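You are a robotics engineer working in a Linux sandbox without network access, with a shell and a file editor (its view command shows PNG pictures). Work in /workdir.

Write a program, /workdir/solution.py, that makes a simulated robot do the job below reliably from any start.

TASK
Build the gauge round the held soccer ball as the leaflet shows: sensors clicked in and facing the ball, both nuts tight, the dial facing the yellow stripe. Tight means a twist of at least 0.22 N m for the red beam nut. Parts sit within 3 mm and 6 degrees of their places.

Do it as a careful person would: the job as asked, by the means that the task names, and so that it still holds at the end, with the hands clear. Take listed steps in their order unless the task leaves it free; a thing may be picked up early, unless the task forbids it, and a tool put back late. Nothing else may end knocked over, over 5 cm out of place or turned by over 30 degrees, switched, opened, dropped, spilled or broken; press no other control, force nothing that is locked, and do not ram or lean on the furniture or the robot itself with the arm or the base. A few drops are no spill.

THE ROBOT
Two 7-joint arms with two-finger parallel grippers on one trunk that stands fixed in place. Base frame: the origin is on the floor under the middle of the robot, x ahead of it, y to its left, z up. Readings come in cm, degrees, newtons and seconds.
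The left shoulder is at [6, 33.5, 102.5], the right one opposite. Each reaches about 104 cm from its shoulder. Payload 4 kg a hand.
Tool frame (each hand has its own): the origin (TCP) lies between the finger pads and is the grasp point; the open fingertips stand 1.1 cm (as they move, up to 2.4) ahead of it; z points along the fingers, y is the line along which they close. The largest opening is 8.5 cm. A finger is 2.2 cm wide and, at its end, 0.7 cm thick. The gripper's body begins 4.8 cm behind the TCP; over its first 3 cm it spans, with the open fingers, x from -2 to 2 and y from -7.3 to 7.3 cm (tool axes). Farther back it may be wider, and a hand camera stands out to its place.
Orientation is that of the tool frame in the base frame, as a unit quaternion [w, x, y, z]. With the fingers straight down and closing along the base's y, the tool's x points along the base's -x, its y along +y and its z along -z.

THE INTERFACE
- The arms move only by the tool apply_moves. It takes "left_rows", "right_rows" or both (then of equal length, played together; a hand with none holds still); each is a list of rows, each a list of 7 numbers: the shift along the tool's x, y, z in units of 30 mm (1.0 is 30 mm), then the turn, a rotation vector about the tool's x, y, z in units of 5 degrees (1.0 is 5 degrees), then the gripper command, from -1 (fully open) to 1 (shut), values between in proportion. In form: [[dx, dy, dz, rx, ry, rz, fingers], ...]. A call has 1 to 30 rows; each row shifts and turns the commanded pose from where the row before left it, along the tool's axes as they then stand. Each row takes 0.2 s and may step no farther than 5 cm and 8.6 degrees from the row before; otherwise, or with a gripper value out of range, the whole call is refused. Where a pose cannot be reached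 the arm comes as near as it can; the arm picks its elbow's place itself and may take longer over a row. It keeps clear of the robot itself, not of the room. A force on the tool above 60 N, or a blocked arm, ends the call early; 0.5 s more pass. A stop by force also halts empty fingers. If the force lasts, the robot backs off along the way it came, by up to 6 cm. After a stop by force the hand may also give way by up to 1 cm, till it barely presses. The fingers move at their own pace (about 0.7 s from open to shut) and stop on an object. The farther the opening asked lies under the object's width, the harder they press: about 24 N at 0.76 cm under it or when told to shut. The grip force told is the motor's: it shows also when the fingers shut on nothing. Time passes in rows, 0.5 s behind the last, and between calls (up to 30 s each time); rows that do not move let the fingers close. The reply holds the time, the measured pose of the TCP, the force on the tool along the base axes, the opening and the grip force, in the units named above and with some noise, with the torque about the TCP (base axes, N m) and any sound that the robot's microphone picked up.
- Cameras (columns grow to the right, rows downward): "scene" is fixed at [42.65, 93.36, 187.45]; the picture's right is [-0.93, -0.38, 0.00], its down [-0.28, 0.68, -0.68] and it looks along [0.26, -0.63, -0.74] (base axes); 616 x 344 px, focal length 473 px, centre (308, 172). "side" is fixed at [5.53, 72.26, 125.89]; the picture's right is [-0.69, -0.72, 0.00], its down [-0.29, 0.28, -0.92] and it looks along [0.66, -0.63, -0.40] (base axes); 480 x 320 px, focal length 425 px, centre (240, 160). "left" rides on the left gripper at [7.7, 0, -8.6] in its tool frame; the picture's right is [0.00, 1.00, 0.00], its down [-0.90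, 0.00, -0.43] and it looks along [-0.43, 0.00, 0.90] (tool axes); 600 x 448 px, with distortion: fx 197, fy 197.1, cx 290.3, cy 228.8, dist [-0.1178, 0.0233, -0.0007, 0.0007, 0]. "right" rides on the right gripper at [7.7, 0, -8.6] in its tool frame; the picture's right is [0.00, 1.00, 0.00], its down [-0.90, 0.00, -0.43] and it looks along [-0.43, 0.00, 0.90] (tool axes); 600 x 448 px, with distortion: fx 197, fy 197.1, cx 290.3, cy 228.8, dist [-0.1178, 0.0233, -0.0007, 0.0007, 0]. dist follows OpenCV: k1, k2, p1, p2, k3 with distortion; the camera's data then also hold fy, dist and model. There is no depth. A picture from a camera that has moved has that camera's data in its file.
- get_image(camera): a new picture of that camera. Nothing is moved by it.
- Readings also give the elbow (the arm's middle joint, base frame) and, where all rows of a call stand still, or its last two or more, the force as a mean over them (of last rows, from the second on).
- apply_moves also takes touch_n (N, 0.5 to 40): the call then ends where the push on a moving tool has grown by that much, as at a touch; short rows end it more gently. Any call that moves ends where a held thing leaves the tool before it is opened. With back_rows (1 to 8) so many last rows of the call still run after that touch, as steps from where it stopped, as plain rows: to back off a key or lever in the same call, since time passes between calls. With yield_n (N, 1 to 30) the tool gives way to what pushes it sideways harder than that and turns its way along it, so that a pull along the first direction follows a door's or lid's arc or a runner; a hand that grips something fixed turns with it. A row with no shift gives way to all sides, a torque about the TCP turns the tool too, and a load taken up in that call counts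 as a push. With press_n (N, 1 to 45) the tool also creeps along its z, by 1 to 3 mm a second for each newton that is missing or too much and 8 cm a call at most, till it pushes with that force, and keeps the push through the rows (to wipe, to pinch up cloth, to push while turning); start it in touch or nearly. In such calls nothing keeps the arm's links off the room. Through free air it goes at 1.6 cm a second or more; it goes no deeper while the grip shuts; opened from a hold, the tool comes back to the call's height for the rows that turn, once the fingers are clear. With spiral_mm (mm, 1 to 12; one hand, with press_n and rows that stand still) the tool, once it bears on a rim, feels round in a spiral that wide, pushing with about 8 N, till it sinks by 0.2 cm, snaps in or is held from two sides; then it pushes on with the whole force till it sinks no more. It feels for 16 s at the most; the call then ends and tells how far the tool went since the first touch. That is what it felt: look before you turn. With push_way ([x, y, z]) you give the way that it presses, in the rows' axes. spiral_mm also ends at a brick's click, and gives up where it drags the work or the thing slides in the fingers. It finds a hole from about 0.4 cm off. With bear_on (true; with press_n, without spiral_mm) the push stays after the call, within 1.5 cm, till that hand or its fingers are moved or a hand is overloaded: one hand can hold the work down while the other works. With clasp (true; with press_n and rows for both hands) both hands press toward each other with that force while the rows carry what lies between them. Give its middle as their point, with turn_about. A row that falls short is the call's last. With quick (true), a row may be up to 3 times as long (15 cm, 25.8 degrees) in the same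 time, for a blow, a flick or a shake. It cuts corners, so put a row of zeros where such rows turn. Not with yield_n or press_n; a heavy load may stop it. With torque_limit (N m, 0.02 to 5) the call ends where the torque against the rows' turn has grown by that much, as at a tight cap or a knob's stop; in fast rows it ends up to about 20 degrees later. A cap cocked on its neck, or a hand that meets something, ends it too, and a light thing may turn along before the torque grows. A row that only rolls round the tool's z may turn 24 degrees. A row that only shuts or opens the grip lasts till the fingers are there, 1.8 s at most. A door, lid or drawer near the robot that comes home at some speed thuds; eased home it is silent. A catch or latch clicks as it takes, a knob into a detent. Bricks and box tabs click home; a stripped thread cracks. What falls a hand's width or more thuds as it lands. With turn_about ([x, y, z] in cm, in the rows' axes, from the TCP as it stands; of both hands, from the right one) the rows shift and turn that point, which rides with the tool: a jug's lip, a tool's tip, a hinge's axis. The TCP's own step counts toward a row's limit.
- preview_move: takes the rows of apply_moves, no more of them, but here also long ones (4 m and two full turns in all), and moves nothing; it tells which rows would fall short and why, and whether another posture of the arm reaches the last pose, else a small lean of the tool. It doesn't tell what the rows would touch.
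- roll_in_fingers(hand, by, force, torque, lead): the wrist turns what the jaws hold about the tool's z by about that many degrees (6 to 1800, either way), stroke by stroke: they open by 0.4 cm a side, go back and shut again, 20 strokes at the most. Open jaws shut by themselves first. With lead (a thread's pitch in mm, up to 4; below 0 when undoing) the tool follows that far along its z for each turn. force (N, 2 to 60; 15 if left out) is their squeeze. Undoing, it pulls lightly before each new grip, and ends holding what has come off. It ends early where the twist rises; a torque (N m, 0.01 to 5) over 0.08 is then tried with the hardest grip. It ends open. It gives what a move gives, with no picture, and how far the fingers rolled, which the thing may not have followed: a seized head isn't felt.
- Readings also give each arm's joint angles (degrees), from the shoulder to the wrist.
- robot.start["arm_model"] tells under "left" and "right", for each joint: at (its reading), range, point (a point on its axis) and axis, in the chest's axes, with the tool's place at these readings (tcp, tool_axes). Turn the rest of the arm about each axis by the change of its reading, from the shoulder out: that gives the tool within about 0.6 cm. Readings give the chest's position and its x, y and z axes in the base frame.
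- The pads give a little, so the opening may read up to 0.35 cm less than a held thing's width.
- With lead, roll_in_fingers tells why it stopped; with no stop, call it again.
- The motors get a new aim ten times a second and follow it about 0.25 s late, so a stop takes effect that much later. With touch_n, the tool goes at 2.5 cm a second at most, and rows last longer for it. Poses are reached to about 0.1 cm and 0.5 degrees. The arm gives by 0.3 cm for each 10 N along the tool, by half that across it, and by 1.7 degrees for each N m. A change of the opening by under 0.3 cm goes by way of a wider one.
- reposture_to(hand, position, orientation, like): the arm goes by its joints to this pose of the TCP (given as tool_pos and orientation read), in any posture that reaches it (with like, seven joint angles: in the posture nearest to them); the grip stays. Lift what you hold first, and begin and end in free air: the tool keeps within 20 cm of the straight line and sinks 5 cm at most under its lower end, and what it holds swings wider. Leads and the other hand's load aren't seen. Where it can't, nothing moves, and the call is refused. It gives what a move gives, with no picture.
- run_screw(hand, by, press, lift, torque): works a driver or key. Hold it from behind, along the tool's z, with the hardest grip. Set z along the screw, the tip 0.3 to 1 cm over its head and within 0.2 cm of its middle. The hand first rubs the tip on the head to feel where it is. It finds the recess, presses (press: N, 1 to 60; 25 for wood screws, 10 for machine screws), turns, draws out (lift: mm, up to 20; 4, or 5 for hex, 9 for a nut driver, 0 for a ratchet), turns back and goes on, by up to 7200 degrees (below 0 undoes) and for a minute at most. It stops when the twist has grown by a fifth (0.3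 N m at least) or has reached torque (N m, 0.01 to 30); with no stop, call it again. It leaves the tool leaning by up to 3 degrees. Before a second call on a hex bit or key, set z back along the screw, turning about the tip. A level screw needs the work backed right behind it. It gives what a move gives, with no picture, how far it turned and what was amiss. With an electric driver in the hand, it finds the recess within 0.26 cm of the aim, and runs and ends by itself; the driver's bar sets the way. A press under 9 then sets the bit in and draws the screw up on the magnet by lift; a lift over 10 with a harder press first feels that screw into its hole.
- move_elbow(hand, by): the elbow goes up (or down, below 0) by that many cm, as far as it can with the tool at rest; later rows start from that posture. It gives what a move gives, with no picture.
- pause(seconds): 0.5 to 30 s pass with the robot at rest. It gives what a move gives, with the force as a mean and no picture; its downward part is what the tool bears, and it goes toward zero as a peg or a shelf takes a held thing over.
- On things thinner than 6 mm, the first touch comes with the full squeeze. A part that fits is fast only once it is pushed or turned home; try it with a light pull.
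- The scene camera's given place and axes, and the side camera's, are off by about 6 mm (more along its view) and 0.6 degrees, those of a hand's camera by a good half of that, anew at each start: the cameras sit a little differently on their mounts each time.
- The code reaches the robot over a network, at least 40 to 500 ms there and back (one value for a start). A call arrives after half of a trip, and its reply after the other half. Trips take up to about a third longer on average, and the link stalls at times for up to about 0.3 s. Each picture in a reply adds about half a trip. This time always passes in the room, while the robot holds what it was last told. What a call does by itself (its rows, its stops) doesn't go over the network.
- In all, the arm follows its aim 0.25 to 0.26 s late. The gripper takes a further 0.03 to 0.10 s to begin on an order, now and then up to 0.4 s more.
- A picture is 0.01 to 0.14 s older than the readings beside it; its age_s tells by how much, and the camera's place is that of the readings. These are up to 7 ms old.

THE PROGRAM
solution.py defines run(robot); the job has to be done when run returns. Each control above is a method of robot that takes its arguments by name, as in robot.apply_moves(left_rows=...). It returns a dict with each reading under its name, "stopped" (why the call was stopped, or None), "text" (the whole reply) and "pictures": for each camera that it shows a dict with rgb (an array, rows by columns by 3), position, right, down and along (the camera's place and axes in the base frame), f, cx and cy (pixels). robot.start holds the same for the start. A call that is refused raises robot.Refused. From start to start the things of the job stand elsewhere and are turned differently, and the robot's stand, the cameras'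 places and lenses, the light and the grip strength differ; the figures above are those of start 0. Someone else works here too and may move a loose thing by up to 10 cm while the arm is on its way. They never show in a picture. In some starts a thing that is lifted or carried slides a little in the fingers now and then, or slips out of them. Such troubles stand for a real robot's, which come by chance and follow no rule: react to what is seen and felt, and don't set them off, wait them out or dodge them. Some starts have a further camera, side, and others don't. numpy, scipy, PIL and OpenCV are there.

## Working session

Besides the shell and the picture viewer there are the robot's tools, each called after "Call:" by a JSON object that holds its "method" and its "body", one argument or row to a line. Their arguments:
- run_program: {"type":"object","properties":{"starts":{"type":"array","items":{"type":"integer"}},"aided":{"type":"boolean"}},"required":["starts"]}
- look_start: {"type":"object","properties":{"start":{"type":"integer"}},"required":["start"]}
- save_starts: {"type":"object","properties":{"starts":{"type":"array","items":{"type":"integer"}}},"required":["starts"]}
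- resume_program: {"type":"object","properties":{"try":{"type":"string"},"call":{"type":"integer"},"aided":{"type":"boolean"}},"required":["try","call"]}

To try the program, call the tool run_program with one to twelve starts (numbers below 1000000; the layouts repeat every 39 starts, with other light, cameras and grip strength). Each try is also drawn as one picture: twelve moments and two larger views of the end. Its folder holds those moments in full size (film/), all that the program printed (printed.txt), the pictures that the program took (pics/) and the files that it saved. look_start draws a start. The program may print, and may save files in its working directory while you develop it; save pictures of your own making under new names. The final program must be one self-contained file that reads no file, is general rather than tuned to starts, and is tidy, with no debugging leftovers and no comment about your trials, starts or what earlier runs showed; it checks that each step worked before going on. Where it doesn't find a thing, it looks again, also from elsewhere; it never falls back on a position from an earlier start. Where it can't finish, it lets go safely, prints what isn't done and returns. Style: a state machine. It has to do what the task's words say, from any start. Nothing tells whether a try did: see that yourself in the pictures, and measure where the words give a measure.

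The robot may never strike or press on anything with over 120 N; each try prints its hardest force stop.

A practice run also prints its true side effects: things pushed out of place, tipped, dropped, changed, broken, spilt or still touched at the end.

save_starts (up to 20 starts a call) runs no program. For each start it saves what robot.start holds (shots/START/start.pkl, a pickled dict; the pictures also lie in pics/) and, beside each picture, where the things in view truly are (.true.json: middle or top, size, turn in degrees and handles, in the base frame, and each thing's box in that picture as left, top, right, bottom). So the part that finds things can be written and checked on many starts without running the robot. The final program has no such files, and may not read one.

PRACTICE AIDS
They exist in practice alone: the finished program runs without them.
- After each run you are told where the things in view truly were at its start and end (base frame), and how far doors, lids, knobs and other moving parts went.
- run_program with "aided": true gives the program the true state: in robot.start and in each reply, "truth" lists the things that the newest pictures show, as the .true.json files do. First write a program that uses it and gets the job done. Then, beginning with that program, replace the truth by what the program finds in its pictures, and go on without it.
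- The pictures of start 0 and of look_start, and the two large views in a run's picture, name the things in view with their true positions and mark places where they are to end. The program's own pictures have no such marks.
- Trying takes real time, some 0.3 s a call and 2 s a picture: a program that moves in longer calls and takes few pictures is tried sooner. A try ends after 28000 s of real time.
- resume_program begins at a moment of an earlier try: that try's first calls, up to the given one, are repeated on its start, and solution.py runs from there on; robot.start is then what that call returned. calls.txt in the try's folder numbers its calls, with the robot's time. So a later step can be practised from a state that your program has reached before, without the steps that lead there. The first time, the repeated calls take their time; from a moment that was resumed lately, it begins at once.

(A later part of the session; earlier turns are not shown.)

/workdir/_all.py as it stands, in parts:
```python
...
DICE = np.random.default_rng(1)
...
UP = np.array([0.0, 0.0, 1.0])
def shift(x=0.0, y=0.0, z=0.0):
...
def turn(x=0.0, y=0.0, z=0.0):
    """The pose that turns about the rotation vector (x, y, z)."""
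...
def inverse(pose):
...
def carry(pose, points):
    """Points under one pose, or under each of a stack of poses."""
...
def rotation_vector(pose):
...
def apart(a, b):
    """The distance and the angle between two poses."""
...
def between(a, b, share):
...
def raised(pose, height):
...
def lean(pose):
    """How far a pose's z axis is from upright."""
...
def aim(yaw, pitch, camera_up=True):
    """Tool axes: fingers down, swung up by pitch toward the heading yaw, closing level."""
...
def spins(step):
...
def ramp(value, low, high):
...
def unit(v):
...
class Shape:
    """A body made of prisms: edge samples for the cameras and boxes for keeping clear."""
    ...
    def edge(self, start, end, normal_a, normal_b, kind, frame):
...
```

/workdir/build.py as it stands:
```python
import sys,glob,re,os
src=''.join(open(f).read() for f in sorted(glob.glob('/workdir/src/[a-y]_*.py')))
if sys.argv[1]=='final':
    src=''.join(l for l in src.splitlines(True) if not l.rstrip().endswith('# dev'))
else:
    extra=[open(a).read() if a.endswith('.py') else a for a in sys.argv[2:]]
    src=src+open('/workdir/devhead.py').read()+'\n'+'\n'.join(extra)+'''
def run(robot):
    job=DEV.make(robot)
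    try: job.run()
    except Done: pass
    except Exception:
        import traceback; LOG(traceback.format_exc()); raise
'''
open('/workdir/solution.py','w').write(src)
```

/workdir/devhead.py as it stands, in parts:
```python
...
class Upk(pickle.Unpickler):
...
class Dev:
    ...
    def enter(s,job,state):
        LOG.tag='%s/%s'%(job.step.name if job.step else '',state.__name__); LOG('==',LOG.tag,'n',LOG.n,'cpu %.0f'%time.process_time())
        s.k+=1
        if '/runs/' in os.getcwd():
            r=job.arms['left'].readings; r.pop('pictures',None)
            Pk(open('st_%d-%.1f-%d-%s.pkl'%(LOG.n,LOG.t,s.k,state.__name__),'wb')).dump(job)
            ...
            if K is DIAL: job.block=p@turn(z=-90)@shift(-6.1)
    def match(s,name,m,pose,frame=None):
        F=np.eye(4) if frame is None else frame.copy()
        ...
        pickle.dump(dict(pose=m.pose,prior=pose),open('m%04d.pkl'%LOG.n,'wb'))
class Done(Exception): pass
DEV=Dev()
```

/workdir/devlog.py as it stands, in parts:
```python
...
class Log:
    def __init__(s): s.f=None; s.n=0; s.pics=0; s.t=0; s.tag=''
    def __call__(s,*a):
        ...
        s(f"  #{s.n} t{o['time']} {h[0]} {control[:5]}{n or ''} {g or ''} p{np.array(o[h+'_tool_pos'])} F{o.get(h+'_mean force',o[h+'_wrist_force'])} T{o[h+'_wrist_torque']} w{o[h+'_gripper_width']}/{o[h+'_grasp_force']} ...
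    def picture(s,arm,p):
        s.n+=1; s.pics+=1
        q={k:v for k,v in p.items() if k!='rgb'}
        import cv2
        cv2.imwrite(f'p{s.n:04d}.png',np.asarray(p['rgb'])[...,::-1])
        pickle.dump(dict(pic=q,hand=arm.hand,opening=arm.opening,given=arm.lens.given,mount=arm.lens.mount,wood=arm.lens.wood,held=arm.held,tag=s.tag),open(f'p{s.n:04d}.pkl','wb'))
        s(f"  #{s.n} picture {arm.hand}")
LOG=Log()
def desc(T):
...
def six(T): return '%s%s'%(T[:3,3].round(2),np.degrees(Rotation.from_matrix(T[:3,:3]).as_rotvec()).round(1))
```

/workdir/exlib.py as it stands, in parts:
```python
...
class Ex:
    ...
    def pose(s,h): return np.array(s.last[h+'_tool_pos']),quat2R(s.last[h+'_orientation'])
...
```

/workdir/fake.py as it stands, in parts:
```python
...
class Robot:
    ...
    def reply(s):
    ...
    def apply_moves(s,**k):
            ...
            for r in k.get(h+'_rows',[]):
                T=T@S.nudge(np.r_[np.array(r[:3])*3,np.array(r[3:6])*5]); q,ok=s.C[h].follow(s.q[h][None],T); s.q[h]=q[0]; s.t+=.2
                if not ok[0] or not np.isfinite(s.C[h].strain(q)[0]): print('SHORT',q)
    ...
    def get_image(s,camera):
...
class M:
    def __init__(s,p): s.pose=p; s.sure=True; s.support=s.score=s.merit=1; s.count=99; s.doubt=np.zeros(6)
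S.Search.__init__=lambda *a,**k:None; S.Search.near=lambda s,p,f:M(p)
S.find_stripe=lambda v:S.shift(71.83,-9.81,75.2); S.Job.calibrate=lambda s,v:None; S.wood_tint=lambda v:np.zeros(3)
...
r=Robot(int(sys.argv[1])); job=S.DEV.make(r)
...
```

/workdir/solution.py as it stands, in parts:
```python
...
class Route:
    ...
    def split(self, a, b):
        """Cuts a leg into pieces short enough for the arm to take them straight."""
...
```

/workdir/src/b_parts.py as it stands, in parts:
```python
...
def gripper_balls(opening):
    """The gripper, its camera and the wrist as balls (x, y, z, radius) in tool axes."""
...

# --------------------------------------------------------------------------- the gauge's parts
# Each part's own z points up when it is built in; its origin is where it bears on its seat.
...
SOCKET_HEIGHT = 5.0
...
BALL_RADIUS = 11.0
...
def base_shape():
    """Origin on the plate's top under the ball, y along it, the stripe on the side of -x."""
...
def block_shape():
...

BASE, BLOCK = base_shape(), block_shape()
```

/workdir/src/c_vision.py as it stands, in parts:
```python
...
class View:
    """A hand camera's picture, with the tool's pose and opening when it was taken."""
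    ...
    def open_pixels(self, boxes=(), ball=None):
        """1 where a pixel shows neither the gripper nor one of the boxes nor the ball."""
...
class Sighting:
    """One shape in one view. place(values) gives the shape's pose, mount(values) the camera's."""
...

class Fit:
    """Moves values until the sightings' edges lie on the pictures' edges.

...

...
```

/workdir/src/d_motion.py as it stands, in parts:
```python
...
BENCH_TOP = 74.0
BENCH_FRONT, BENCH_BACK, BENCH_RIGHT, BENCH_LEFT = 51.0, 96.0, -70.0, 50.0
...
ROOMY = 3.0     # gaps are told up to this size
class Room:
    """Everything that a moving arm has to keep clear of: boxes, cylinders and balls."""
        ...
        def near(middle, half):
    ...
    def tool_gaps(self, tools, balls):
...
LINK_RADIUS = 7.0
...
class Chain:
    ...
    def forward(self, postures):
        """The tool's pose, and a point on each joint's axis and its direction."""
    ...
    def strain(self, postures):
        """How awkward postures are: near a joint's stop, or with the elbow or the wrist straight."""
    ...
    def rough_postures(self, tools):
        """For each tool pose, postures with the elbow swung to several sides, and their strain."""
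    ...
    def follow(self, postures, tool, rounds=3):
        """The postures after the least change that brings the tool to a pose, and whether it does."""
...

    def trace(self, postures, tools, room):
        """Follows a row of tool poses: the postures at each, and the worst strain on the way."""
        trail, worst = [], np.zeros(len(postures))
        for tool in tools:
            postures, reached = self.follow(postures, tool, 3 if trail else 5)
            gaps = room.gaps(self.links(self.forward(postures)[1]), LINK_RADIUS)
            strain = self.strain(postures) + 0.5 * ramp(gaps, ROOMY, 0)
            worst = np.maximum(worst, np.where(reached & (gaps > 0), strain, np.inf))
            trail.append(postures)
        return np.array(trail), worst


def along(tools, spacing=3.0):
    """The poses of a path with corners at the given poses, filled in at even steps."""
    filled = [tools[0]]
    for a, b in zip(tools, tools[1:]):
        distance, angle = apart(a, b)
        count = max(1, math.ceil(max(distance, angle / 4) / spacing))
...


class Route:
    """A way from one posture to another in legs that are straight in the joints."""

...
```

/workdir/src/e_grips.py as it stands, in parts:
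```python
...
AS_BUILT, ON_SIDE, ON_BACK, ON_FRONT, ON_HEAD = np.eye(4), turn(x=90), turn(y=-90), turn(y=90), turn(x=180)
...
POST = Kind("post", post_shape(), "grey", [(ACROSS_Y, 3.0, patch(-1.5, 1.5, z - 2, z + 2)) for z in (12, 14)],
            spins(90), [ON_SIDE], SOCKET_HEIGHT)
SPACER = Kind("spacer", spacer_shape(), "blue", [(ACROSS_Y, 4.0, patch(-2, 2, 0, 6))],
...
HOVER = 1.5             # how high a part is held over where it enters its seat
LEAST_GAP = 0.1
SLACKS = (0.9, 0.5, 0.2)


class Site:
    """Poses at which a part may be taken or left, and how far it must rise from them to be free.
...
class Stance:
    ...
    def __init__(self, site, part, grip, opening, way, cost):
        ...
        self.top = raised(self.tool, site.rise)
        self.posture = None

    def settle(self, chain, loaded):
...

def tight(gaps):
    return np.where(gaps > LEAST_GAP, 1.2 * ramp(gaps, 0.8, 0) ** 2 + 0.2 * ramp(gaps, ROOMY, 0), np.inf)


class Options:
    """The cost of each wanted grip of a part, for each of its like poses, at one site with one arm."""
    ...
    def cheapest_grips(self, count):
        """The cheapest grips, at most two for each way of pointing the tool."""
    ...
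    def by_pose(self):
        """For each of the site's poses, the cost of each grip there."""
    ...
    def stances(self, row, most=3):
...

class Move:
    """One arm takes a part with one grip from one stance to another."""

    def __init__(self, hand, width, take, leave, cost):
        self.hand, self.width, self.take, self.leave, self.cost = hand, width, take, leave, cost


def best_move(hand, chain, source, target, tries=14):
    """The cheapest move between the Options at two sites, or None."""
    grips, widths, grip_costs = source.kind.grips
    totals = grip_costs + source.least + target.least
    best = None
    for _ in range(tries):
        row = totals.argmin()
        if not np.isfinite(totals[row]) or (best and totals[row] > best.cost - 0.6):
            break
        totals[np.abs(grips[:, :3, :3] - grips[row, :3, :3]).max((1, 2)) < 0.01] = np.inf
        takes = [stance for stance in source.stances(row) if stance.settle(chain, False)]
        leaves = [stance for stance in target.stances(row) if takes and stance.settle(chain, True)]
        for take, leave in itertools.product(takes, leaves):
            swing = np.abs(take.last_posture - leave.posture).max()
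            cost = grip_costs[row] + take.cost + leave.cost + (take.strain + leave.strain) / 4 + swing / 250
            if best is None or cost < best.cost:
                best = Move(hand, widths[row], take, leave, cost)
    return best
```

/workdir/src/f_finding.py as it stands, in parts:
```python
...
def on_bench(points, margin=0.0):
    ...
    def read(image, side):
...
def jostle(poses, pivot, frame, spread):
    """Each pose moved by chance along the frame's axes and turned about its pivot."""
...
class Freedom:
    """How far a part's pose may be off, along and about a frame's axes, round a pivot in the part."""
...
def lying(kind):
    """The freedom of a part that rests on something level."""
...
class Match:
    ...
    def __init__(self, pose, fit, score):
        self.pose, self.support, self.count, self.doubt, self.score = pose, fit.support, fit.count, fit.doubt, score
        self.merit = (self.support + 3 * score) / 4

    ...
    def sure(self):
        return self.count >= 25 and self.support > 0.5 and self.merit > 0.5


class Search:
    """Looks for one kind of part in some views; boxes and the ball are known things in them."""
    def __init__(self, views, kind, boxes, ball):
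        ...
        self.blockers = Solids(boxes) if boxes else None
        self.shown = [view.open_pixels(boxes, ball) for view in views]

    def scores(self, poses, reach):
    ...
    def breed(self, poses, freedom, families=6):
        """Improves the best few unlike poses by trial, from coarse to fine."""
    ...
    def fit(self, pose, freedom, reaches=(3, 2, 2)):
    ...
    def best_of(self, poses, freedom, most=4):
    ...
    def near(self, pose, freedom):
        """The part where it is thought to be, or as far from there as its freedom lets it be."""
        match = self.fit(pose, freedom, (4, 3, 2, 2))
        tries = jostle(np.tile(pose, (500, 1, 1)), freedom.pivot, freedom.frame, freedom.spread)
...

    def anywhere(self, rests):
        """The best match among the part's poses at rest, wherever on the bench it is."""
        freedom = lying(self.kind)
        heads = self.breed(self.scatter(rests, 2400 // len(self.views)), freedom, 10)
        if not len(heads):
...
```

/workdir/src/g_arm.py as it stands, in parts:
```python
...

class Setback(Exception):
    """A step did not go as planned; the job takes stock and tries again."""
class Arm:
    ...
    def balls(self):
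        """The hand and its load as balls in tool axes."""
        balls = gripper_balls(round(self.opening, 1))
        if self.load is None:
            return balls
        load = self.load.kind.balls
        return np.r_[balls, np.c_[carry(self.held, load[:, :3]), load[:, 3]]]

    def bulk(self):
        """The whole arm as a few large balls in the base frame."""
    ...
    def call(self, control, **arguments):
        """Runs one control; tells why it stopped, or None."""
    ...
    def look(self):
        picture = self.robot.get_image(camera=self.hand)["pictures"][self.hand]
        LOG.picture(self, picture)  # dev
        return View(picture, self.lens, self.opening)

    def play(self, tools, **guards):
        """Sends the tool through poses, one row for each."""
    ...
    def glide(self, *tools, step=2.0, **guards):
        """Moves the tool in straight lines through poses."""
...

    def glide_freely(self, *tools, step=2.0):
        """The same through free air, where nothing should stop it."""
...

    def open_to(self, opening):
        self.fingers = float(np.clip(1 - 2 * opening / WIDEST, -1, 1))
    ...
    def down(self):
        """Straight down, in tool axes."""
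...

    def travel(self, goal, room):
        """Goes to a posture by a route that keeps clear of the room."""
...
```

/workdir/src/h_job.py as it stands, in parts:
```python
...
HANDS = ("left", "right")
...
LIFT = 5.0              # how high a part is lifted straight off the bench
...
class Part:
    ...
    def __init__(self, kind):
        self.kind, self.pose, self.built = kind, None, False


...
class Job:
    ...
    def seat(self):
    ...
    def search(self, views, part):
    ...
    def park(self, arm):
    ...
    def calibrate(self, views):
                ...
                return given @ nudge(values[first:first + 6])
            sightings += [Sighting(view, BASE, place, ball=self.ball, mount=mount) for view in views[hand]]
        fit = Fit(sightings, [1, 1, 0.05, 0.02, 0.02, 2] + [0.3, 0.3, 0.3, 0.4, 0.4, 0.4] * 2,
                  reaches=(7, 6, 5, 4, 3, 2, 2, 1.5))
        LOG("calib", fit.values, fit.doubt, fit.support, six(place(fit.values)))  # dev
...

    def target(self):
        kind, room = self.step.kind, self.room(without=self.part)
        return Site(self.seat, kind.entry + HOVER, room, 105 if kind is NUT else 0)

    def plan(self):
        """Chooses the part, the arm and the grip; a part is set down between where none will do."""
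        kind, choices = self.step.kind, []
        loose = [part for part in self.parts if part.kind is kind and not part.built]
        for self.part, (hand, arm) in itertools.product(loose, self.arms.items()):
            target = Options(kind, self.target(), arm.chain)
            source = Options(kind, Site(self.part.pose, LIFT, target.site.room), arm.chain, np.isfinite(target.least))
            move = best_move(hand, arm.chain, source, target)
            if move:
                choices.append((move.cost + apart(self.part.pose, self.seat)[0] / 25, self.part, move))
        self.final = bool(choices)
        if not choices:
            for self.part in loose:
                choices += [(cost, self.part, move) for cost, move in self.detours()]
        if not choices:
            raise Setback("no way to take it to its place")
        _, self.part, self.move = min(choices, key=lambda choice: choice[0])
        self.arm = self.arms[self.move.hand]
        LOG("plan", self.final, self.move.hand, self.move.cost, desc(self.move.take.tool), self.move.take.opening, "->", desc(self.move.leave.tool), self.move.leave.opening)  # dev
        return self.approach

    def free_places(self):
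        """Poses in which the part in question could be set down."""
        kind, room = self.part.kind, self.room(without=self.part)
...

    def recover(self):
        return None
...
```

```bash
cd /workdir; python3 - <<'E'
def sub(f,old,new,count=1):
    s=open(f).read(); assert old in s,(f,old); open(f,'w').write(s.replace(old,new,count))
def cut(f,a,b,new):
    s=open(f).read(); i=s.index(a); j=len(s) if b is None else s.index(b,i); open(f,'w').write(s[:i]+new+s[j:])

# pads
sub('src/b_parts.py','''# --------------------------------------------------------------------------- the gauge's parts''','''def pad_edges():
    """The edges of the wide-open pads that a hand camera sees, in tool axes."""
    shape, side, rubber, back = Shape(0.25), 0.965, 0.29, 0.825
    for sign in (1, -1):
        for ends in ([(-0.65, 0, 0), (0.65, 0, 0)], [(-side, 0, -0.4), (-side, 0, -3)], [(side, 0.1, 0), (side, 0.75, 0)],
                     [(side, back, -0.2), (side, back, -3.2)], [(side, rubber, -0.3), (side, rubber, -3.2)]):
            shape.edge(*(np.array(ends) + [0, 4.215, 0.86]) * [1, sign, 1], UP, UP, Shape.OUTLINE, np.eye(4))
    return shape


# --------------------------------------------------------------------------- the gauge's parts''')
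sub('src/b_parts.py','BASE, BLOCK = base_shape(), block_shape()','PADS, BASE, BLOCK = pad_edges(), base_shape(), block_shape()')
sub('src/c_vision.py','''class Fit:''','''class PadSighting(Sighting):
    """The camera's own open fingers in one view."""

    def __init__(self, view, mount):
        super().__init__(view, PADS, lambda values: view.tool, mount=mount)

    def pick(self, values):
        return np.arange(len(PADS.points))


class Fit:''')

cut('src/d_motion.py','class Route:',None,'''def drop_risk(places):
    """How bad it would be to lose a load at these places: high up, off the bench or out of reach."""
    x, height = places[..., 0], np.maximum(places[..., 2] - BENCH_TOP - 5, 0)
    spread = 4 + 0.35 * height
    return height / 6 + 8 * ramp(x - spread, BENCH_FRONT, BENCH_FRONT - 8) + 8 * ramp(x + spread, BENCH_BACK, BENCH_BACK + 8)


def fewer(balls, slack=0.9):
    """The largest balls, without those that stand out little from them."""
    kept = balls[:0]
    for ball in balls[np.argsort(-balls[:, 3])]:
        if (np.linalg.norm(kept[:, :3] - ball[:3], axis=1) + ball[3] > kept[:, 3] + slack + 0.8).all():
            kept = np.r_[kept, [ball]]
    return kept


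class Way:
    """Paths of a tool between two poses, straight from corner to corner.

    A corner is a place and how far the turn has got, counted as 1 cm for each TURN_RATE degrees.
    """

    TURN_RATE = 3.0

    def __init__(self, chain, room, balls, start, goal, loaded=False, long_turn=False):
        self.chain, self.room, self.balls, self.loaded = chain, room, balls, loaded
        self.poses = np.array([start, goal])
        spin = rotation_vector(inverse(start) @ goal)
        self.axis, angle = unit(spin), np.linalg.norm(spin) - 360 * long_turn
        self.ends = np.array([[*start[:3, 3], 0], [*goal[:3, 3], angle / self.TURN_RATE]])

    def sample(self, corners, count):
        """For each set of corners: points at even steps, their tool poses and the path's length."""
        ends = np.broadcast_to(self.ends, (len(corners), 2, 4))
        corners = np.concatenate([ends[:, :1], corners, ends[:, 1:]], 1)
        legs = np.diff(corners, axis=1)
        lengths = np.linalg.norm(legs, axis=2) + 1e-6
        marks = lengths.sum(1)[:, None] * np.linspace(0, 1, count)
        done = np.clip((marks[:, :, None] - (lengths.cumsum(1) - lengths)[:, None]) / lengths[:, None], 0, 1)
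        points = corners[:, :1] + done @ legs
        turns = Rotation.from_rotvec(np.outer(points[..., 3], self.axis * self.TURN_RATE), degrees=True)
        tools = np.tile(np.eye(4), (len(turns), 1, 1))
        tools[:, :3, :3], tools[:, :3, 3] = self.poses[0, :3, :3] @ turns.as_matrix(), points.reshape(-1, 4)[:, :3]
        return points, tools, lengths.sum(1)

    def shortfall(self, points, tools, balls, wanted):
        """The gaps on the way, and how far they fall under what is wanted; less is, near the ends."""
        gaps = self.room.tool_gaps(tools, balls).reshape(points.shape[:2])
        away = np.linalg.norm(points[:, :, None] - self.ends, axis=3)
        least = (np.minimum(gaps[0, [0, -1]], wanted) - 0.15 + away * wanted / 14).min(2)
        return gaps, np.maximum(np.minimum(least, wanted) - gaps, 0)

    def costs(self, corners, balls):
        points, tools, lengths = self.sample(corners, 30)
        short = self.shortfall(points, tools, balls, ROOMY)[1]
        reach = np.linalg.norm(tools[:, :3, 3] - self.chain.hand * tools[:, :3, 2] - self.chain.shoulder, axis=1)
        longest = max(self.chain.upper + self.chain.fore - 4, reach[0], reach[29])
        short += (np.maximum(reach - longest, 0) + np.maximum(38 - reach, 0)).reshape(short.shape) / 2
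        risk = drop_risk(points) if self.loaded else 0
        return lengths * (1 + risk + 12 * short).mean(1) + 40 * short.max(1) ** 2 * (1 + 2 * self.loaded)

    def best_corners(self, rounds=12, count=90):
        """Corners improved by trial, from coarse to fine; the best come first."""
        balls = fewer(self.balls)
        corners = np.linspace(*self.ends, 5)[None, 1:4]
        if not self.loaded and self.costs(corners, balls)[0] < 1.05 * np.linalg.norm(self.ends[1] - self.ends[0]) + 1:
            return corners
        shares = np.sort(DICE.random((3 * count, 3, 4)) ** DICE.choice([0.3, 1, 3], (3 * count, 1, 4)), 1)
        chances = self.ends[0] + shares * (self.ends[1] - self.ends[0])
        chances += (DICE.normal([-7, 0, 5, 0], [9, 5, 9, 0], (3 * count, 1, 4)) * DICE.random((3 * count, 3, 1)) ** 0.3)
        corners = np.concatenate([corners, chances])
        for size in np.geomspace(9, 1.5, rounds):
            best = corners[np.argsort(self.costs(corners, balls))[:10]]
            steps = DICE.normal(0, size, (count, 3, 4)) * (DICE.random((count, 3, 4)) < 0.3)
            corners = np.concatenate([best, best[DICE.integers(10, size=count)] + steps])
        return best

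    def rows(self):
        """The tool's poses row by row, slower where things are near; None if no way is clear."""
        for corners in self.best_corners()[:4, None]:
            length = self.sample(corners, 2)[2][0]
            points, tools, _ = self.sample(corners, 3 + int(length / 0.5))
            gaps, short = self.shortfall(points, tools, self.balls, 1.0)
            if not short.any():
                steps = np.abs(np.diff(points[0], axis=0))
                steps = np.maximum(np.linalg.norm(steps[:, :3], axis=1), steps[:, 3] * self.TURN_RATE / 1.6)
                clock = np.cumsum(steps / np.clip(0.8 + gaps[0, 1:], 1, 2.6 if self.loaded else 3.8))
                return tools[1:][np.diff(np.floor(clock), append=np.inf) > 0]
        return None


def ways(chain, room, balls, start, goal, postures, onward=(), loaded=False):
    """Clear paths that an arm can follow from some of its postures, and then through onward.

    Gives each path's rows and the strain for each posture. The turn may go either way round.
    """
    for long_turn in (False, True)[:1 + (apart(start, goal)[1] > 70)]:
        way = Way(chain, room, balls, start, goal, loaded, long_turn)
        straight = way.sample(way.ends[None, :1], 3 + int(np.linalg.norm(way.ends[1] - way.ends[0]) / 3))[1]
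        if np.isfinite(chain.trace(postures, [*straight, *onward])[1]).any() or not long_turn:
            rows = way.rows()
            if rows is not None:
                yield rows, chain.trace(postures, [*rows, *onward], room)[1]
''')
sub('src/d_motion.py','''    def trace(self, postures, tools, room):''','''    def trace(self, postures, tools, room=None):''')
cut('src/d_motion.py','''        trail, worst = [], np.zeros(len(postures))''','def along(','''        trail, worst = [], np.zeros(len(postures))
        for tool in tools:
            postures, reached = self.follow(postures, tool, 3 if trail else 5)
            worst = np.maximum(worst, np.where(reached, self.strain(postures), np.inf))
            trail.append(postures)
            if not np.isfinite(worst).any():
                return np.array(trail), worst
        if room is not None:
            links = self.links(self.forward(np.concatenate(trail))[1])
            gaps = room.gaps(links, LINK_RADIUS).reshape(len(trail), -1).min(0)
            worst += np.where(gaps > 0, 0.5 * ramp(gaps, ROOMY, 0), np.inf)
        return np.array(trail), worst


''')

cut('src/e_grips.py','        self.posture = None\n','def tight(','''        self.postures = None

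    def path(self, loaded):
        """The tool's poses here, when the hand comes loaded or empty."""
        turned = [self.part @ turn(z=-angle) @ self.grip for angle in range(15, self.site.stroke + 1, 15)]
        return along([self.top, self.tool, *turned, *turned[::-1], self.tool, self.back] if loaded
                     else [self.back, self.tool, self.top], 4)

    def settle(self, chain, loaded):
        """Finds the postures in which the arm can arrive, easiest first; tells whether there are any."""
        path = self.path(loaded)
        postures, strains = (value[0] for value in chain.rough_postures(path[:1]))
        fair = np.isfinite(strains)
        if fair.any():
            trail, worst = chain.trace(postures[fair], path, self.site.room)
            total = worst + strains[fair]
            order = np.argsort(total)[:np.isfinite(total).sum()]
            if len(order):
                self.postures, self.last_postures, self.strain = trail[0, order], trail[-1, order], total.min()
        return self.postures is not None


''')
cut('src/e_grips.py','class Move:',None,'''class Move:
    """One arm takes a part with one grip from one stance to another."""

    def __init__(self, arm, part, width, take, leave, cost):
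        self.arm, self.part, self.width, self.take, self.leave, self.cost = arm, part, width, take, leave, cost
        self.rows = self.postures = self.strain = None

    @property
    def path(self):
        return [*self.take.path(False), *self.rows, *self.leave.path(True)]

    def route(self):
        """Finds the way between the stances and the postures to begin in; tells whether there is one."""
        take, leave = self.take, self.leave
        balls = loaded_balls(self.width, self.part.kind, inverse(take.grip))
        for rows, strains in ways(self.arm.chain, take.site.room, balls, take.top, leave.top,
                                  take.last_postures, leave.path(True), loaded=True):
            strains = strains + 0.02 * np.arange(len(strains))
            if strains.min() < MOST_STRAIN:
                order = np.argsort(strains)[:(strains < min(strains.min() + 0.5, MOST_STRAIN)).sum()]
                self.rows, self.postures, self.strain = rows, take.postures[order], strains.min()
                return True
        return False


def loaded_balls(opening, kind, held):
    """The hand and the part in it as balls in tool axes."""
    return np.r_[gripper_balls(round(opening, 1)), np.c_[carry(held, kind.balls[:, :3]), kind.balls[:, 3]]]


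def moves_between(arm, part, source, target, tries=14):
    """The cheapest moves between the Options at two sites."""
    grips, widths, grip_costs = part.kind.grips
    totals, moves = grip_costs + source.least + target.least, []
    for _ in range(tries):
        row = totals.argmin()
        if not np.isfinite(totals[row]) or len({id(move.take) for move in moves}) >= 4:
            break
        totals[np.abs(grips[:, :3, :3] - grips[row, :3, :3]).max((1, 2)) < 0.01] = np.inf
        takes = [stance for stance in source.stances(row) if stance.settle(arm.chain, False)]
        leaves = [stance for stance in target.stances(row) if takes and stance.settle(arm.chain, True)]
        for take, leave in itertools.product(takes, leaves):
            turning = apart(take.top, leave.top)[1]
            cost = grip_costs[row] + take.cost + leave.cost + (take.strain + leave.strain) / 4 + turning / 200
            moves.append(Move(arm, part, widths[row], take, leave, cost))
    return moves
''')
sub('src/e_grips.py','LEAST_GAP = 0.1\n','LEAST_GAP = 0.1\nMOST_STRAIN = 1.5\n')
sub('src/e_grips.py','spins(90), [ON_SIDE], SOCKET_HEIGHT)','spins(90), [ON_SIDE], SOCKET_HEIGHT + 1.5)')

cut('src/g_arm.py','        balls = gripper_balls(round(self.opening, 1))','    def bulk','''        if self.load is None:
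            return gripper_balls(round(self.opening, 1))
        return loaded_balls(self.opening, self.load.kind, self.held)

''')
cut('src/g_arm.py','    def glide_freely','    def open_to','''    def fly(self, tools):
        """Plays poses through free air, where nothing should stop the arm."""
        stopped = self.play(tools)
        if stopped:
            raise Setback(stopped)
        distance, angle = apart(self.aimed, self.tool)
        self.aimed = between(self.aimed, self.tool, 0.3 if distance < 0.3 and angle < 1 else 1)
        if distance > 1.5 or angle > 5:
            raise Setback(f"the {self.hand} arm fell short")

    def glide_freely(self, *tools, step=2.0):
        self.fly(along([self.aimed, *tools], step)[1:])

''')
cut('src/g_arm.py','    def travel(',None,'''    def try_way(self, goal, room, onward=(), most_strain=MOST_STRAIN):
        """Goes to a tool pose if the arm can follow a clear way there and then onward."""
        for rows, strains in ways(self.chain, room, self.balls(), self.aimed, goal, self.posture[None], onward,
                                  self.load is not None):
            if strains[0] < most_strain:
                DEV.predict(self, rows)  # dev
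                self.fly(rows)
                DEV.compare(self)  # dev
                return True
        return False

    def swing(self, posture, cuts=3):
        """Goes straight in the joints to a posture; in shorter pieces if the arm refuses."""
        tool = self.chain.forward(posture[None])[0][0]
        x, y, z, w = Rotation.from_matrix(tool[:3, :3]).as_quat().tolist()
        try:
            stopped = self.call("reposture_to", hand=self.hand, position=tool[:3, 3].tolist(),
                                orientation=[w, x, y, z], like=posture.tolist())
        except self.robot.Refused:
            LOG("  refused", posture)  # dev
            if not cuts:
                raise
            self.swing((self.posture + posture) / 2, cuts - 1)
            self.swing(posture, cuts - 1)
            return
        self.aimed = self.tool
        if stopped:
            raise Setback(stopped)

    def change_posture(self, goal, postures, room):
        """Draws back into free air and there takes a posture that leads to one of those at the goal."""
        for gate in GATES[self.hand]:
            before, after = self.aimed.copy(), goal.copy()
            before[:3, 3] = after[:3, 3] = gate
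            rows = Way(self.chain, room, self.balls(), goal, after).rows()
            if rows is None:
                continue
            trail, strains = self.chain.trace(postures, rows, room)
            if not np.isfinite(strains).any():
                continue
            if not any(self.try_way(pose, room, most_strain=np.inf) for pose in (before, shift(*gate) @ aim(0, 20))):
                continue
            costs = strains + 0.05 * np.arange(len(strains)) + np.abs(trail[-1] - self.posture).max(1) / 300
            for posture in trail[-1, np.argsort(costs)[:np.isfinite(costs).sum()]]:
                tools, points, _ = self.chain.forward(np.linspace(self.posture, posture, 30))
                if min(room.tool_gaps(tools, self.balls()).min(), room.gaps(self.chain.links(points), LINK_RADIUS).min()) > 2:
                    return self.swing(posture)
        raise Setback(f"the {self.hand} arm finds no posture for its next place")

    def go(self, goal, room, onward=(), postures=None, strain=0.5):
        """Goes to a tool pose, in a posture in which it can go onward; those given can."""
        distance, angle = apart(self.aimed, goal)
        if distance < 0.3 and angle < 1 and not len(onward):
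            return
        if self.try_way(goal, room, onward, min(strain + 0.5, MOST_STRAIN)):
            return
        if postures is None:
            postures, strains = (value[0] for value in self.chain.rough_postures(goal[None]))
            postures = self.chain.follow(postures[np.argsort(strains)[:8]], goal, 5)[0]
        self.change_posture(goal, postures, room)
        if not self.try_way(goal, room, onward, np.inf):
            raise Setback(f"no clear way for the {self.hand} arm")
''')
sub('src/g_arm.py','class Setback(Exception):','''GATES = {hand: [(40, 32 * sign, 112), (48, 28 * sign, 122), (38, 15 * sign, 118)]     # places in free air
         for hand, sign in (("left", 1), ("right", -1))}


class Setback(Exception):''')

# job
f='src/h_job.py'
sub(f,'''            sightings += [Sighting(view, BASE, place, ball=self.ball, mount=mount) for view in views[hand]]
''','''            sightings += [Sighting(view, BASE, place, ball=self.ball, mount=mount) for view in views[hand]]
            sightings += [PadSighting(view, mount) for view in views[hand][1:]]
''')
sub(f,"self.kind, self.pose, self.built = kind, None, False","self.kind, self.pose, self.built = kind, None, False\n        self.views = []     # those that show it where it now is")
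cut(f,'    def plan(self):','    def free_places','''    def plan(self):
        """Chooses the part, the arm and the grip; a part is set down between where none will do."""
        loose = [part for part in self.parts if part.kind is self.step.kind and not part.built]
        for self.final, finder in ((True, self.direct_moves), (False, self.detours)):
            moves = sorted((move for part in loose for move in finder(part)), key=lambda move: move.cost)
            self.move = next((move for move in moves[:10] if move.route()), None)
            if self.move:
                self.part, self.arm = self.move.part, self.move.arm
                LOG("plan", self.final, moves.index(self.move), self.arm.hand, self.move.cost, self.move.strain, desc(self.move.take.tool), self.move.take.opening, "->", desc(self.move.leave.tool), self.move.leave.opening)  # dev
                return self.approach
        raise Setback("no way to take it to its place")

    def direct_moves(self, part):
        moves, site = [], self.target(part)
        for arm in self.arms.values():
            target = Options(part.kind, site, arm.chain)
            source = Options(part.kind, Site(part.pose, LIFT, site.room), arm.chain, np.isfinite(target.least))
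            moves += moves_between(arm, part, source, target)
        for move in moves:
            move.cost += apart(part.pose, self.seat)[0] / 25
        return moves

''')
sub(f,'''    def target(self):
        kind, room = self.step.kind, self.room(without=self.part)''','''    def target(self, part):
        kind, room = part.kind, self.room(without=part)''')
cut(f,'    def free_places','    def recover','''    def free_places(self, part):
        """Poses in which a part could be set down."""
        kind = part.kind
        yaws = spins(30)[:max(1, 12 // len(kind.alike))]
        poses = np.array([shift(x, y, BENCH_TOP) @ yaw @ kind.rests[0] for yaw in yaws
                          for x, y in itertools.product((58, 62, 68), range(-54, 40, 7))])
        poses = poses[on_bench(carry(poses, kind.balls[:, :3]), 2).all(1)]
        things = Room(self.things(part), [*self.ball, BALL_RADIUS])
        return poses[things.tool_gaps(poses, kind.balls) > 1.5]

    def detours(self, part):
        """Moves to a place from which another grip or the other arm can take the part to its seat."""
        kind, target = part.kind, self.target(part)
        source, stop = Site(part.pose, LIFT, target.room), Site(self.free_places(part), LIFT, target.room)
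        legs = {}
        for (hand, arm), site in itertools.product(self.arms.items(), (source, target)):
            there = Options(kind, site, arm.chain)
            wanted = there.cheapest_grips(14)
            legs[hand, site] = there, (Options(kind, stop, arm.chain, wanted).by_pose() + there.least + kind.grips[2]).min(1)
        places = stop.poses[:, :3, 3]
        way = np.linalg.norm(places - part.pose[:3, 3], axis=1) + np.linalg.norm(places - self.seat[:3, 3], axis=1)
        totals = [(legs[first, source][1][i] + legs[second, target][1][i] + way[i] / 40, first, second, i)
                  for first, second in itertools.product(HANDS, HANDS) for i in range(len(places))]
        for cost, first, second, i in sorted(totals)[:8]:
            both = []
            for hand, site in ((first, source), (second, target)):
                arm, there = self.arms[hand], legs[hand, site][0]
                here = Options(kind, Site(stop.poses[i], LIFT, stop.room), arm.chain, there.cheapest_grips(14))
                both.append(moves_between(arm, part, *((there, here) if site is source else (here, there))))
            if all(both):
                for move in both[0]:
                    move.cost += min(onward.cost for onward in both[1]) + way[i] / 40
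                return both[0]
        return []

    def approach(self):
        """Brings the open hand before the part and looks at it closely."""
        arm, part, take = self.arm, self.part, self.move.take
        for other in self.arms.values():
            if other is not arm:
                self.park(other)
        arm.open_to(take.opening)
        arm.go(take.back, self.room(arm), self.move.path, self.move.postures, self.move.strain)
        self.check_place(take.part, "approach")
        return self.pick

    def check_place(self, pose, name):
        part, view = self.part, self.arm.look()
        match = self.search([view], part).near(pose, lying(part.kind))
        DEV.match(name, match, pose, part.kind)  # dev
        if not match.sure:
            raise Setback("it is not where it was")
        part.views.append(view)
        match = self.search(part.views[-3:], part).fit(match.pose, lying(part.kind))
        DEV.match(name + "+", match, pose, part.kind)  # dev
        part.pose = match.pose

    def pick(self):
        arm, part, take = self.arm, self.part, self.move.take
        tool = part.pose @ take.grip
        arm.glide_freely(tool @ inverse(take.tool) @ take.back, between(tool, tool @ inverse(take.tool) @ take.back, 0.7))
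        if arm.glide(tool, touch_n=6):
            raise Setback("the fingers met something on their way to it")
        self.check_place(part.pose, "between")
        before = arm.tool
        arm.open_to(0)
        if abs(arm.opening - self.move.width + 0.1) > 0.35:
            raise Setback("the fingers did not close on it")
        arm.load, arm.held, part.pose, part.views = part, inverse(before) @ part.pose, None, []
        arm.held[1, 3] -= carry(arm.held, part.kind.middle)[1] - carry(inverse(take.grip), part.kind.middle)[1]
        return self.bring

    def check_hold(self):
        """Looks how the part sits in the fingers."""
        arm = self.arm
        if abs(arm.opening - self.move.width + 0.1) > 0.35:
            raise Setback("it has left the fingers")
        view = arm.look()
        freedom = Freedom([0.3, 0.03, 0.3, 0.3, 4, 0.3], inverse(arm.held)[:3, 3], view.tool)
        match = self.search([view], self.part).near(view.tool @ arm.held, freedom)
        DEV.match("hold", match, view.tool @ arm.held, self.part.kind, view.tool)  # dev
        if match.sure:
            arm.held = inverse(view.tool) @ match.pose

    def bring(self):
        arm = self.arm
        arm.fly([*along([arm.aimed, raised(arm.aimed, LIFT - 1), self.move.take.top], 1.3)[1:], *self.move.rows])
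        self.check_hold()
        return self.put

    def put(self):
        arm, leave = self.arm, self.move.leave

        def tool_at(height):
            return raised(leave.part, height) @ inverse(arm.held)

        def height():
            return (arm.tool @ arm.held)[2, 3] - leave.part[2, 3]

        slack = 2.0 if self.part.kind is POST else 0.3 if self.final else 1.0
        arm.glide_freely(tool_at(leave.site.rise))
        for _ in range(3):
            arm.glide(tool_at(-slack), step=1.0, touch_n=6)
            LOG("height", height())  # dev
            if 0.3 < height() < slack and self.final:
                arm.play([arm.aimed] * 8, press_n=14, push_way=arm.down())
            if height() < slack:
                return self.release
            arm.play([arm.aimed] * 3, press_n=12, spiral_mm=4, push_way=arm.down())
            LOG("height", height())  # dev
        raise Setback("it does not go into its place")

    def release(self):
        arm, part, leave = self.arm, self.part, self.move.leave
        tool = arm.tool
        arm.open_to(leave.opening)
        part.pose, arm.load = leave.part, None
        arm.glide_freely(shift(*(leave.back - leave.tool)[:3, 3]) @ tool)
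        return self.inspect

    def inspect(self):
        part, view = self.part, self.arm.look()
        freedom = Freedom([0.2, 0.2, 0.2, 1, 1, 2], part.kind.middle) if self.final else lying(part.kind)
        match = self.search([view], part).near(part.pose, freedom)
        DEV.match("inspect", match, part.pose, part.kind)  # dev
        if self.final:
            part.built, self.step.part = True, part
        else:
            part.pose, part.views = match.pose, [view]
        return self.next_step

''')
# finding
f='src/f_finding.py'
cut(f,'''        match = self.fit(pose, freedom, (4, 3, 2, 2))''','    def anywhere','''        self.shown = [view.open_pixels() for view in self.views]
        match = self.fit(pose, freedom, (4, 3, 2, 2))
        if match.sure and match.support > 0.85:
            return match
        tries = jostle(np.tile(pose, (500, 1, 1)), freedom.pivot, freedom.frame, freedom.spread)
        other = self.best_of(self.breed(tries, Freedom(freedom.spread / 2, freedom.pivot, freedom.frame), 2), freedom)
        return other if other and other.merit > match.merit + 0.03 else match

''')
sub(f,"self.merit = (self.support + 3 * score) / 4","self.merit = (self.support + score) / 2")
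sub(f,"return self.count >= 25 and self.support > 0.5 and self.merit > 0.5","return self.count >= 25 and self.support > 0.4 and self.merit > 0.5")
sub(f,"        self.shown = [view.open_pixels(boxes, ball) for view in views]\n","        self.boxes, self.shown = boxes, [view.open_pixels() for view in views]\n")
sub(f,"        self.shown = [view.open_pixels() for view in self.views]\n        match","        match")
sub(f,"        freedom = lying(self.kind)\n        heads","        freedom, self.shown = lying(self.kind), [view.open_pixels(self.boxes, self.ball) for view in self.views]\n        heads")

f='devhead.py'
cut(f,'    def match(s','class Done','''    def match(s,name,m,pose,kind,frame=None):
        F=np.eye(4) if frame is None else frame.copy()
        if frame is None: F[:3,3]=carry(pose,kind.middle)
        tr=''
        if s.truth:
            c=carry(m.pose,CENTRE[kind.name]); T=[t for t in s.truth if t['name']==NAMES[kind.name]]
            if T:
                t=min(T,key=lambda t:np.linalg.norm(t['centre']-c)); tr='ERR %s tilt %s/%.0f'%((c-t['centre']).round(2),t.get('tilt'),lean(m.pose))
                if frame is not None: tr+=' prior %s'%(carry(pose,CENTRE[kind.name])-t['centre']).round(2)
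        LOG('  match',name,six(inverse(F)@m.pose@inverse(pose)@F),'sup %.2f n %d sc %.2f'%(m.support,m.count,m.score),tr)
        pickle.dump(dict(pose=m.pose,prior=pose),open('m%04d.pkl'%LOG.n,'wb'))
    def predict(s,arm,rows): s.q=arm.chain.trace(arm.posture[None],rows)[0][-1,0]
    def compare(s,arm):
        if np.abs(s.q-arm.posture).max()>6: LOG('  posture off',s.q.round(),arm.posture.round())
    @property
    def truth(s):
        t=LOG.truth
        return t['things'] if isinstance(t,dict) and 'things' in t else t
NAMES=dict(post='profile post',spacer='square spacer',carrier='sensor carrier',beam='gauge beam',bush='gauge bush',nut='red beam nut',sensor='distance sensor',dial='dial gauge')
CENTRE={k:np.array(v,float) for k,v in dict(post=(0,0,15.3),spacer=(0,0,3),carrier=(1.8,0,1.3),beam=(0,0,.8),bush=(0,0,-.2),nut=(0,0,.9),sensor=(0,0,1.1),dial=(0,0,2.3)).items()}
''')
sub('devlog.py',"s.t=0; s.tag=''","s.t=0; s.tag=''; s.truth=None")
sub('devlog.py',"def picture(s,arm,p):\n","def picture(s,arm,p,o={}):\n        s.truth=o.get('truth')\n")
sub('devlog.py',"tag=s.tag)","tag=s.tag,truth=s.truth)")
sub('src/g_arm.py','''        picture = self.robot.get_image(camera=self.hand)["pictures"][self.hand]
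        LOG.picture(self, picture)  # dev
        return View(picture, self.lens, self.opening)''','''        reply = self.robot.get_image(camera=self.hand)
        LOG.picture(self, reply["pictures"][self.hand], reply)  # dev
        return View(reply["pictures"][self.hand], self.lens, self.opening)''')
sub('fake.py',"S.Search.near=lambda s,p,f:M(p)","S.Search.near=S.Search.fit=lambda s,p,f:M(p)")
sub('fake.py',"                T=T@S.nudge","                assert np.linalg.norm(r[:3])*3<5 and np.linalg.norm(r[3:6])*5<8.6,r\n                T=T@S.nudge")
E
python3 -c "
import tools
for t in tools.truth(0): print(t['name'],t['centre'],t['foot_top_z'],t['size'] if 'size' in t else '')" | sort -u -k1,2
python3 build.py dev "DEV.stop_after=6"; timeout 300 python3 fake.py 0 > f0.txt 2>&1; grep -E "^plan|SETBACK|robot time|SHORT|Error|error|repos|line" f0.txt | cut -c1-150 | head -40
```

```text
dial gauge [57.2, -49.9, 80.4] [74.6, 86.3] [5.6, 2.0, 11.7]
distance sensor [58.1, -37.8, 79.3] [77.2, 81.4] [2.4, 1.8, 4.2]
gauge beam [72.7, 34.2, 74.8] [74.0, 75.6] [39.0, 3.0, 1.6]
gauge bush [58.8, -3.8, 75.2] [74.0, 76.4] [2.6, 2.6, 2.4]
profile post [73.0, 17.1, 75.5] [74.0, 77.0] [3.0, 3.0, 30.6]
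red beam nut [54.3, 12.2, 74.9] [74.0, 75.8] [3.4, 3.4, 1.8]
sensor carrier [68.0, -40.7, 75.3] [74.0, 76.6] [8.0, 4.4, 2.6]
soccer ball [71.8, -9.8, 90.1] [74.5, 105.6] [22.0, 22.0, 22.0]
square spacer [83.0, -36.9, 77.0] [74.0, 80.0] [4.0, 4.0, 6.0]
robot time 224.47132686742782 cpu 67.892569376
  #6 t30.2 r repos  p[ 40. -32. 112.] F[0, 0, 0] T[0, 0, 0] w8.54/0  
plan True 0 left 4.40 0.06 p[71.7 16.9 76.9] yaw-19 pitch0 camup 4.80 -> p[ 70.4 -27.3  89.2] yaw-0 pitch90 camup 4.80
  #13 t56.5 l repos  p[ 40.  32. 112.] F[0, 0, 0] T[0, 0, 0] w4.8/0  
plan True 0 left 3.64 0.29 p[65.7 26.8 76.9] yaw-26 pitch0 camup 4.80 -> p[70.4  7.7 87.2] yaw0 pitch90 camup 4.80
  #26 t88.1 l repos  p[ 40.  32. 112.] F[0, 0, 0] T[0, 0, 0] w4.8/0  
plan True 0 right 3.34 0.28 p[ 80.9 -43.4  79.2] yaw-10 pitch60 camup 5.00 -> p[ 71.2 -27.3  85.4] yaw-0 pitch60 camup 5.80
plan True 0 right 5.06 0.11 p[ 82.3 -38.1  80.8] yaw61 pitch40 camdown 5.80 -> p[70.5  7.7 87. ] yaw0 pitch40 camdown 5.80
plan False 0 right 8.34 0.00 p[ 70.8 -53.3  77.4] yaw-115 pitch10 camdown 6.20 -> p[ 56.6 -18.2  77.4] yaw-30 pitch10 camdown 6.20
  #60 t179.9 r repos  p[ 40. -32. 112.] F[0, 0, 0] T[0, 0, 0] w6.2/0  
plan False 0 left 6.76 0.21 p[ 56.4 -18.1  76.7] yaw-30 pitch70 camup 6.20 -> p[ 56.4 -18.1  76.7] yaw-30 pitch70 camup 6.20
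  #74 t224.5 l repos  p[ 40.  32. 112.] F[0, 0, 0] T[0, 0, 0] w6.2/0  
SETBACK no clear way for the left arm
```

```bash
cd /workdir; sed -i "s#if '/runs/' in os.getcwd():#if True:#" devhead.py; python3 build.py dev "DEV.stop_after=6"; rm -f /tmp/f_start0/*; timeout 300 python3 fake.py 0 > f0.txt 2>&1; ls /tmp/f_start0 | grep -E "plan|approach"; grep -E "^==" f0.txt | grep -E "plan|approach|pick" | tr '\n' ';'
cat > dbg.py <<'E'
import sys,glob; sys.path.insert(0,'/workdir')
import solution as S
from solution import *
class R:
    class Refused(Exception): pass
DEV.robot=R()
def load(pat,i=-1):
    fs=sorted(glob.glob(pat),key=lambda f:int(f.split('-')[-2])); return Upk(open(fs[i],'rb')).load()
E
```

```text
st_23-80.3-12-plan.pkl
st_23-80.3-13-approach.pkl
st_35-108.2-20-plan.pkl
st_35-108.2-21-approach.pkl
st_46-135.9-28-plan.pkl
st_46-135.9-29-approach.pkl
st_57-165.4-36-plan.pkl
st_57-165.4-37-approach.pkl
st_70-201.7-44-plan.pkl
st_70-201.7-45-approach.pkl
st_9-38.7-4-plan.pkl
st_9-38.7-5-approach.pkl
== right post/plan n 9 cpu 3;== right post/approach n 9 cpu 8;== right post/pick n 14 cpu 9;== left post/plan n 23 cpu 9;== left post/approach n 23 cpu 12;== left post/pick n 27 cpu 14;== right spacer/plan n 35 cpu 15;== right spacer/approach n 35 cpu 18;== right spacer/pick n 38 cpu 19;== left spacer/plan n 46 cpu 20;== left spacer/approach n 46 cpu 22;== left spacer/pick n 48 cpu 24;== right carrier/plan n 57 cpu 24;== right carrier/approach n 57 cpu 30;== right carrier/pick n 61 cpu 33;== right carrier/plan n 70 cpu 34;== right carrier/approach n 70 cpu 43;
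```

```bash
cd /workdir; cat > t15.py <<'E'
from dbg import *
job=load('/tmp/f_start0/*plan.pkl')
part=job.part
ms=sorted(job.direct_moves(part),key=lambda m:m.cost)
for m in ms:
    take,leave=m.take,m.leave
    print(m.arm.hand,'%.2f'%m.cost,desc(take.top),desc(leave.top),len(take.postures),len(leave.postures))
    balls=loaded_balls(m.width,part.kind,inverse(take.grip))
    for lt in (0,1):
        w=Way(m.arm.chain,take.site.room,balls,take.top,leave.top,True,lt); rows=w.rows()
        if rows is None: print(' none'); continue
        tr,s=m.arm.chain.trace(take.last_postures,[*rows,*leave.path(True)],take.site.room)
        print(' ',lt,len(rows),len(tr),s.round(1))
print(take.last_postures.round(),leave.postures.round())
E
python3 t15.py
```

```text
right 5.11 p[ 56.4 -18.1  81.5] yaw-30 pitch60 camup p[ 71.8 -27.7 109.8] yaw90 pitch60 camup 12 13
  0 37 47 [1.8 inf 1.7 inf 1.7 inf 1.7 inf 1.9 inf inf inf]
  1 59 24 [inf inf inf inf inf inf inf inf inf inf inf inf]
right 5.11 p[ 56.4 -18.1  81.5] yaw-30 pitch60 camdown p[ 71.8 -27.7 109.8] yaw90 pitch60 camdown 12 13
  0 43 53 [inf inf inf inf inf 1.7 inf inf 1.9 1.7 inf 1.7]
  1 59 27 [inf inf inf inf inf inf inf inf inf inf inf inf]
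[[  49.   53.    4.  117.   97.   55.   12.]
 [  36.   54.  -14.  116.  101.   69.   14.]
 [  62.   55.   23.  117.   93.   40.   10.]
 [  24.   59.  -31.  116.  105.   83.   17.]
 [  75.   61.   42.  118.   88.   24.   10.]
 [  15.   66.  -46.  115.  110.   96.   21.]
 [  84.   71.   59.  118.   70.    7.   23.]
 [  84.   71.   59.  118. -110.   -6. -157.]
 [  87.   75.   64.  118.   -4.    2.   95.]
 [  24.   59.  -31.  116.  -75.  -83. -163.]
 [  36.   54.  -14.  116.  -79.  -69. -166.]
 [  15.   66.  -46.  116.  -70.  -96. -159.]] [[ -21.   67.  -31.   14.  -33.  108.  -93.]
 [ -20.   66.  -16.   14.  -47.  109.  -91.]
 [ -21.   67.  -31.   14.  147. -108.   87.]
 [ -20.   66.  -16.   14.  133. -109.   89.]
 [ -22.   69.  -46.   13.  -18.  107.  -94.]
 [ -18.   66.   -0.   14.  -62.  111.  -90.]
 [ -18.   66.   -0.   14.  118. -111.   90.]
 [ -23.   70.  -64.   13.   -2.  106.  -97.]
 [ -16.   65.   16.   15.  -76.  113.  -89.]
 [ -16.   65.   16.   15.  104. -113.   91.]
 [ -22.   69.  -46.   13.  162. -107.   85.]
 [ -23.   72.  -82.   13.   15.  106.  -99.]
 [ -23.   72.  -82.   13. -165. -106.   81.]]
```

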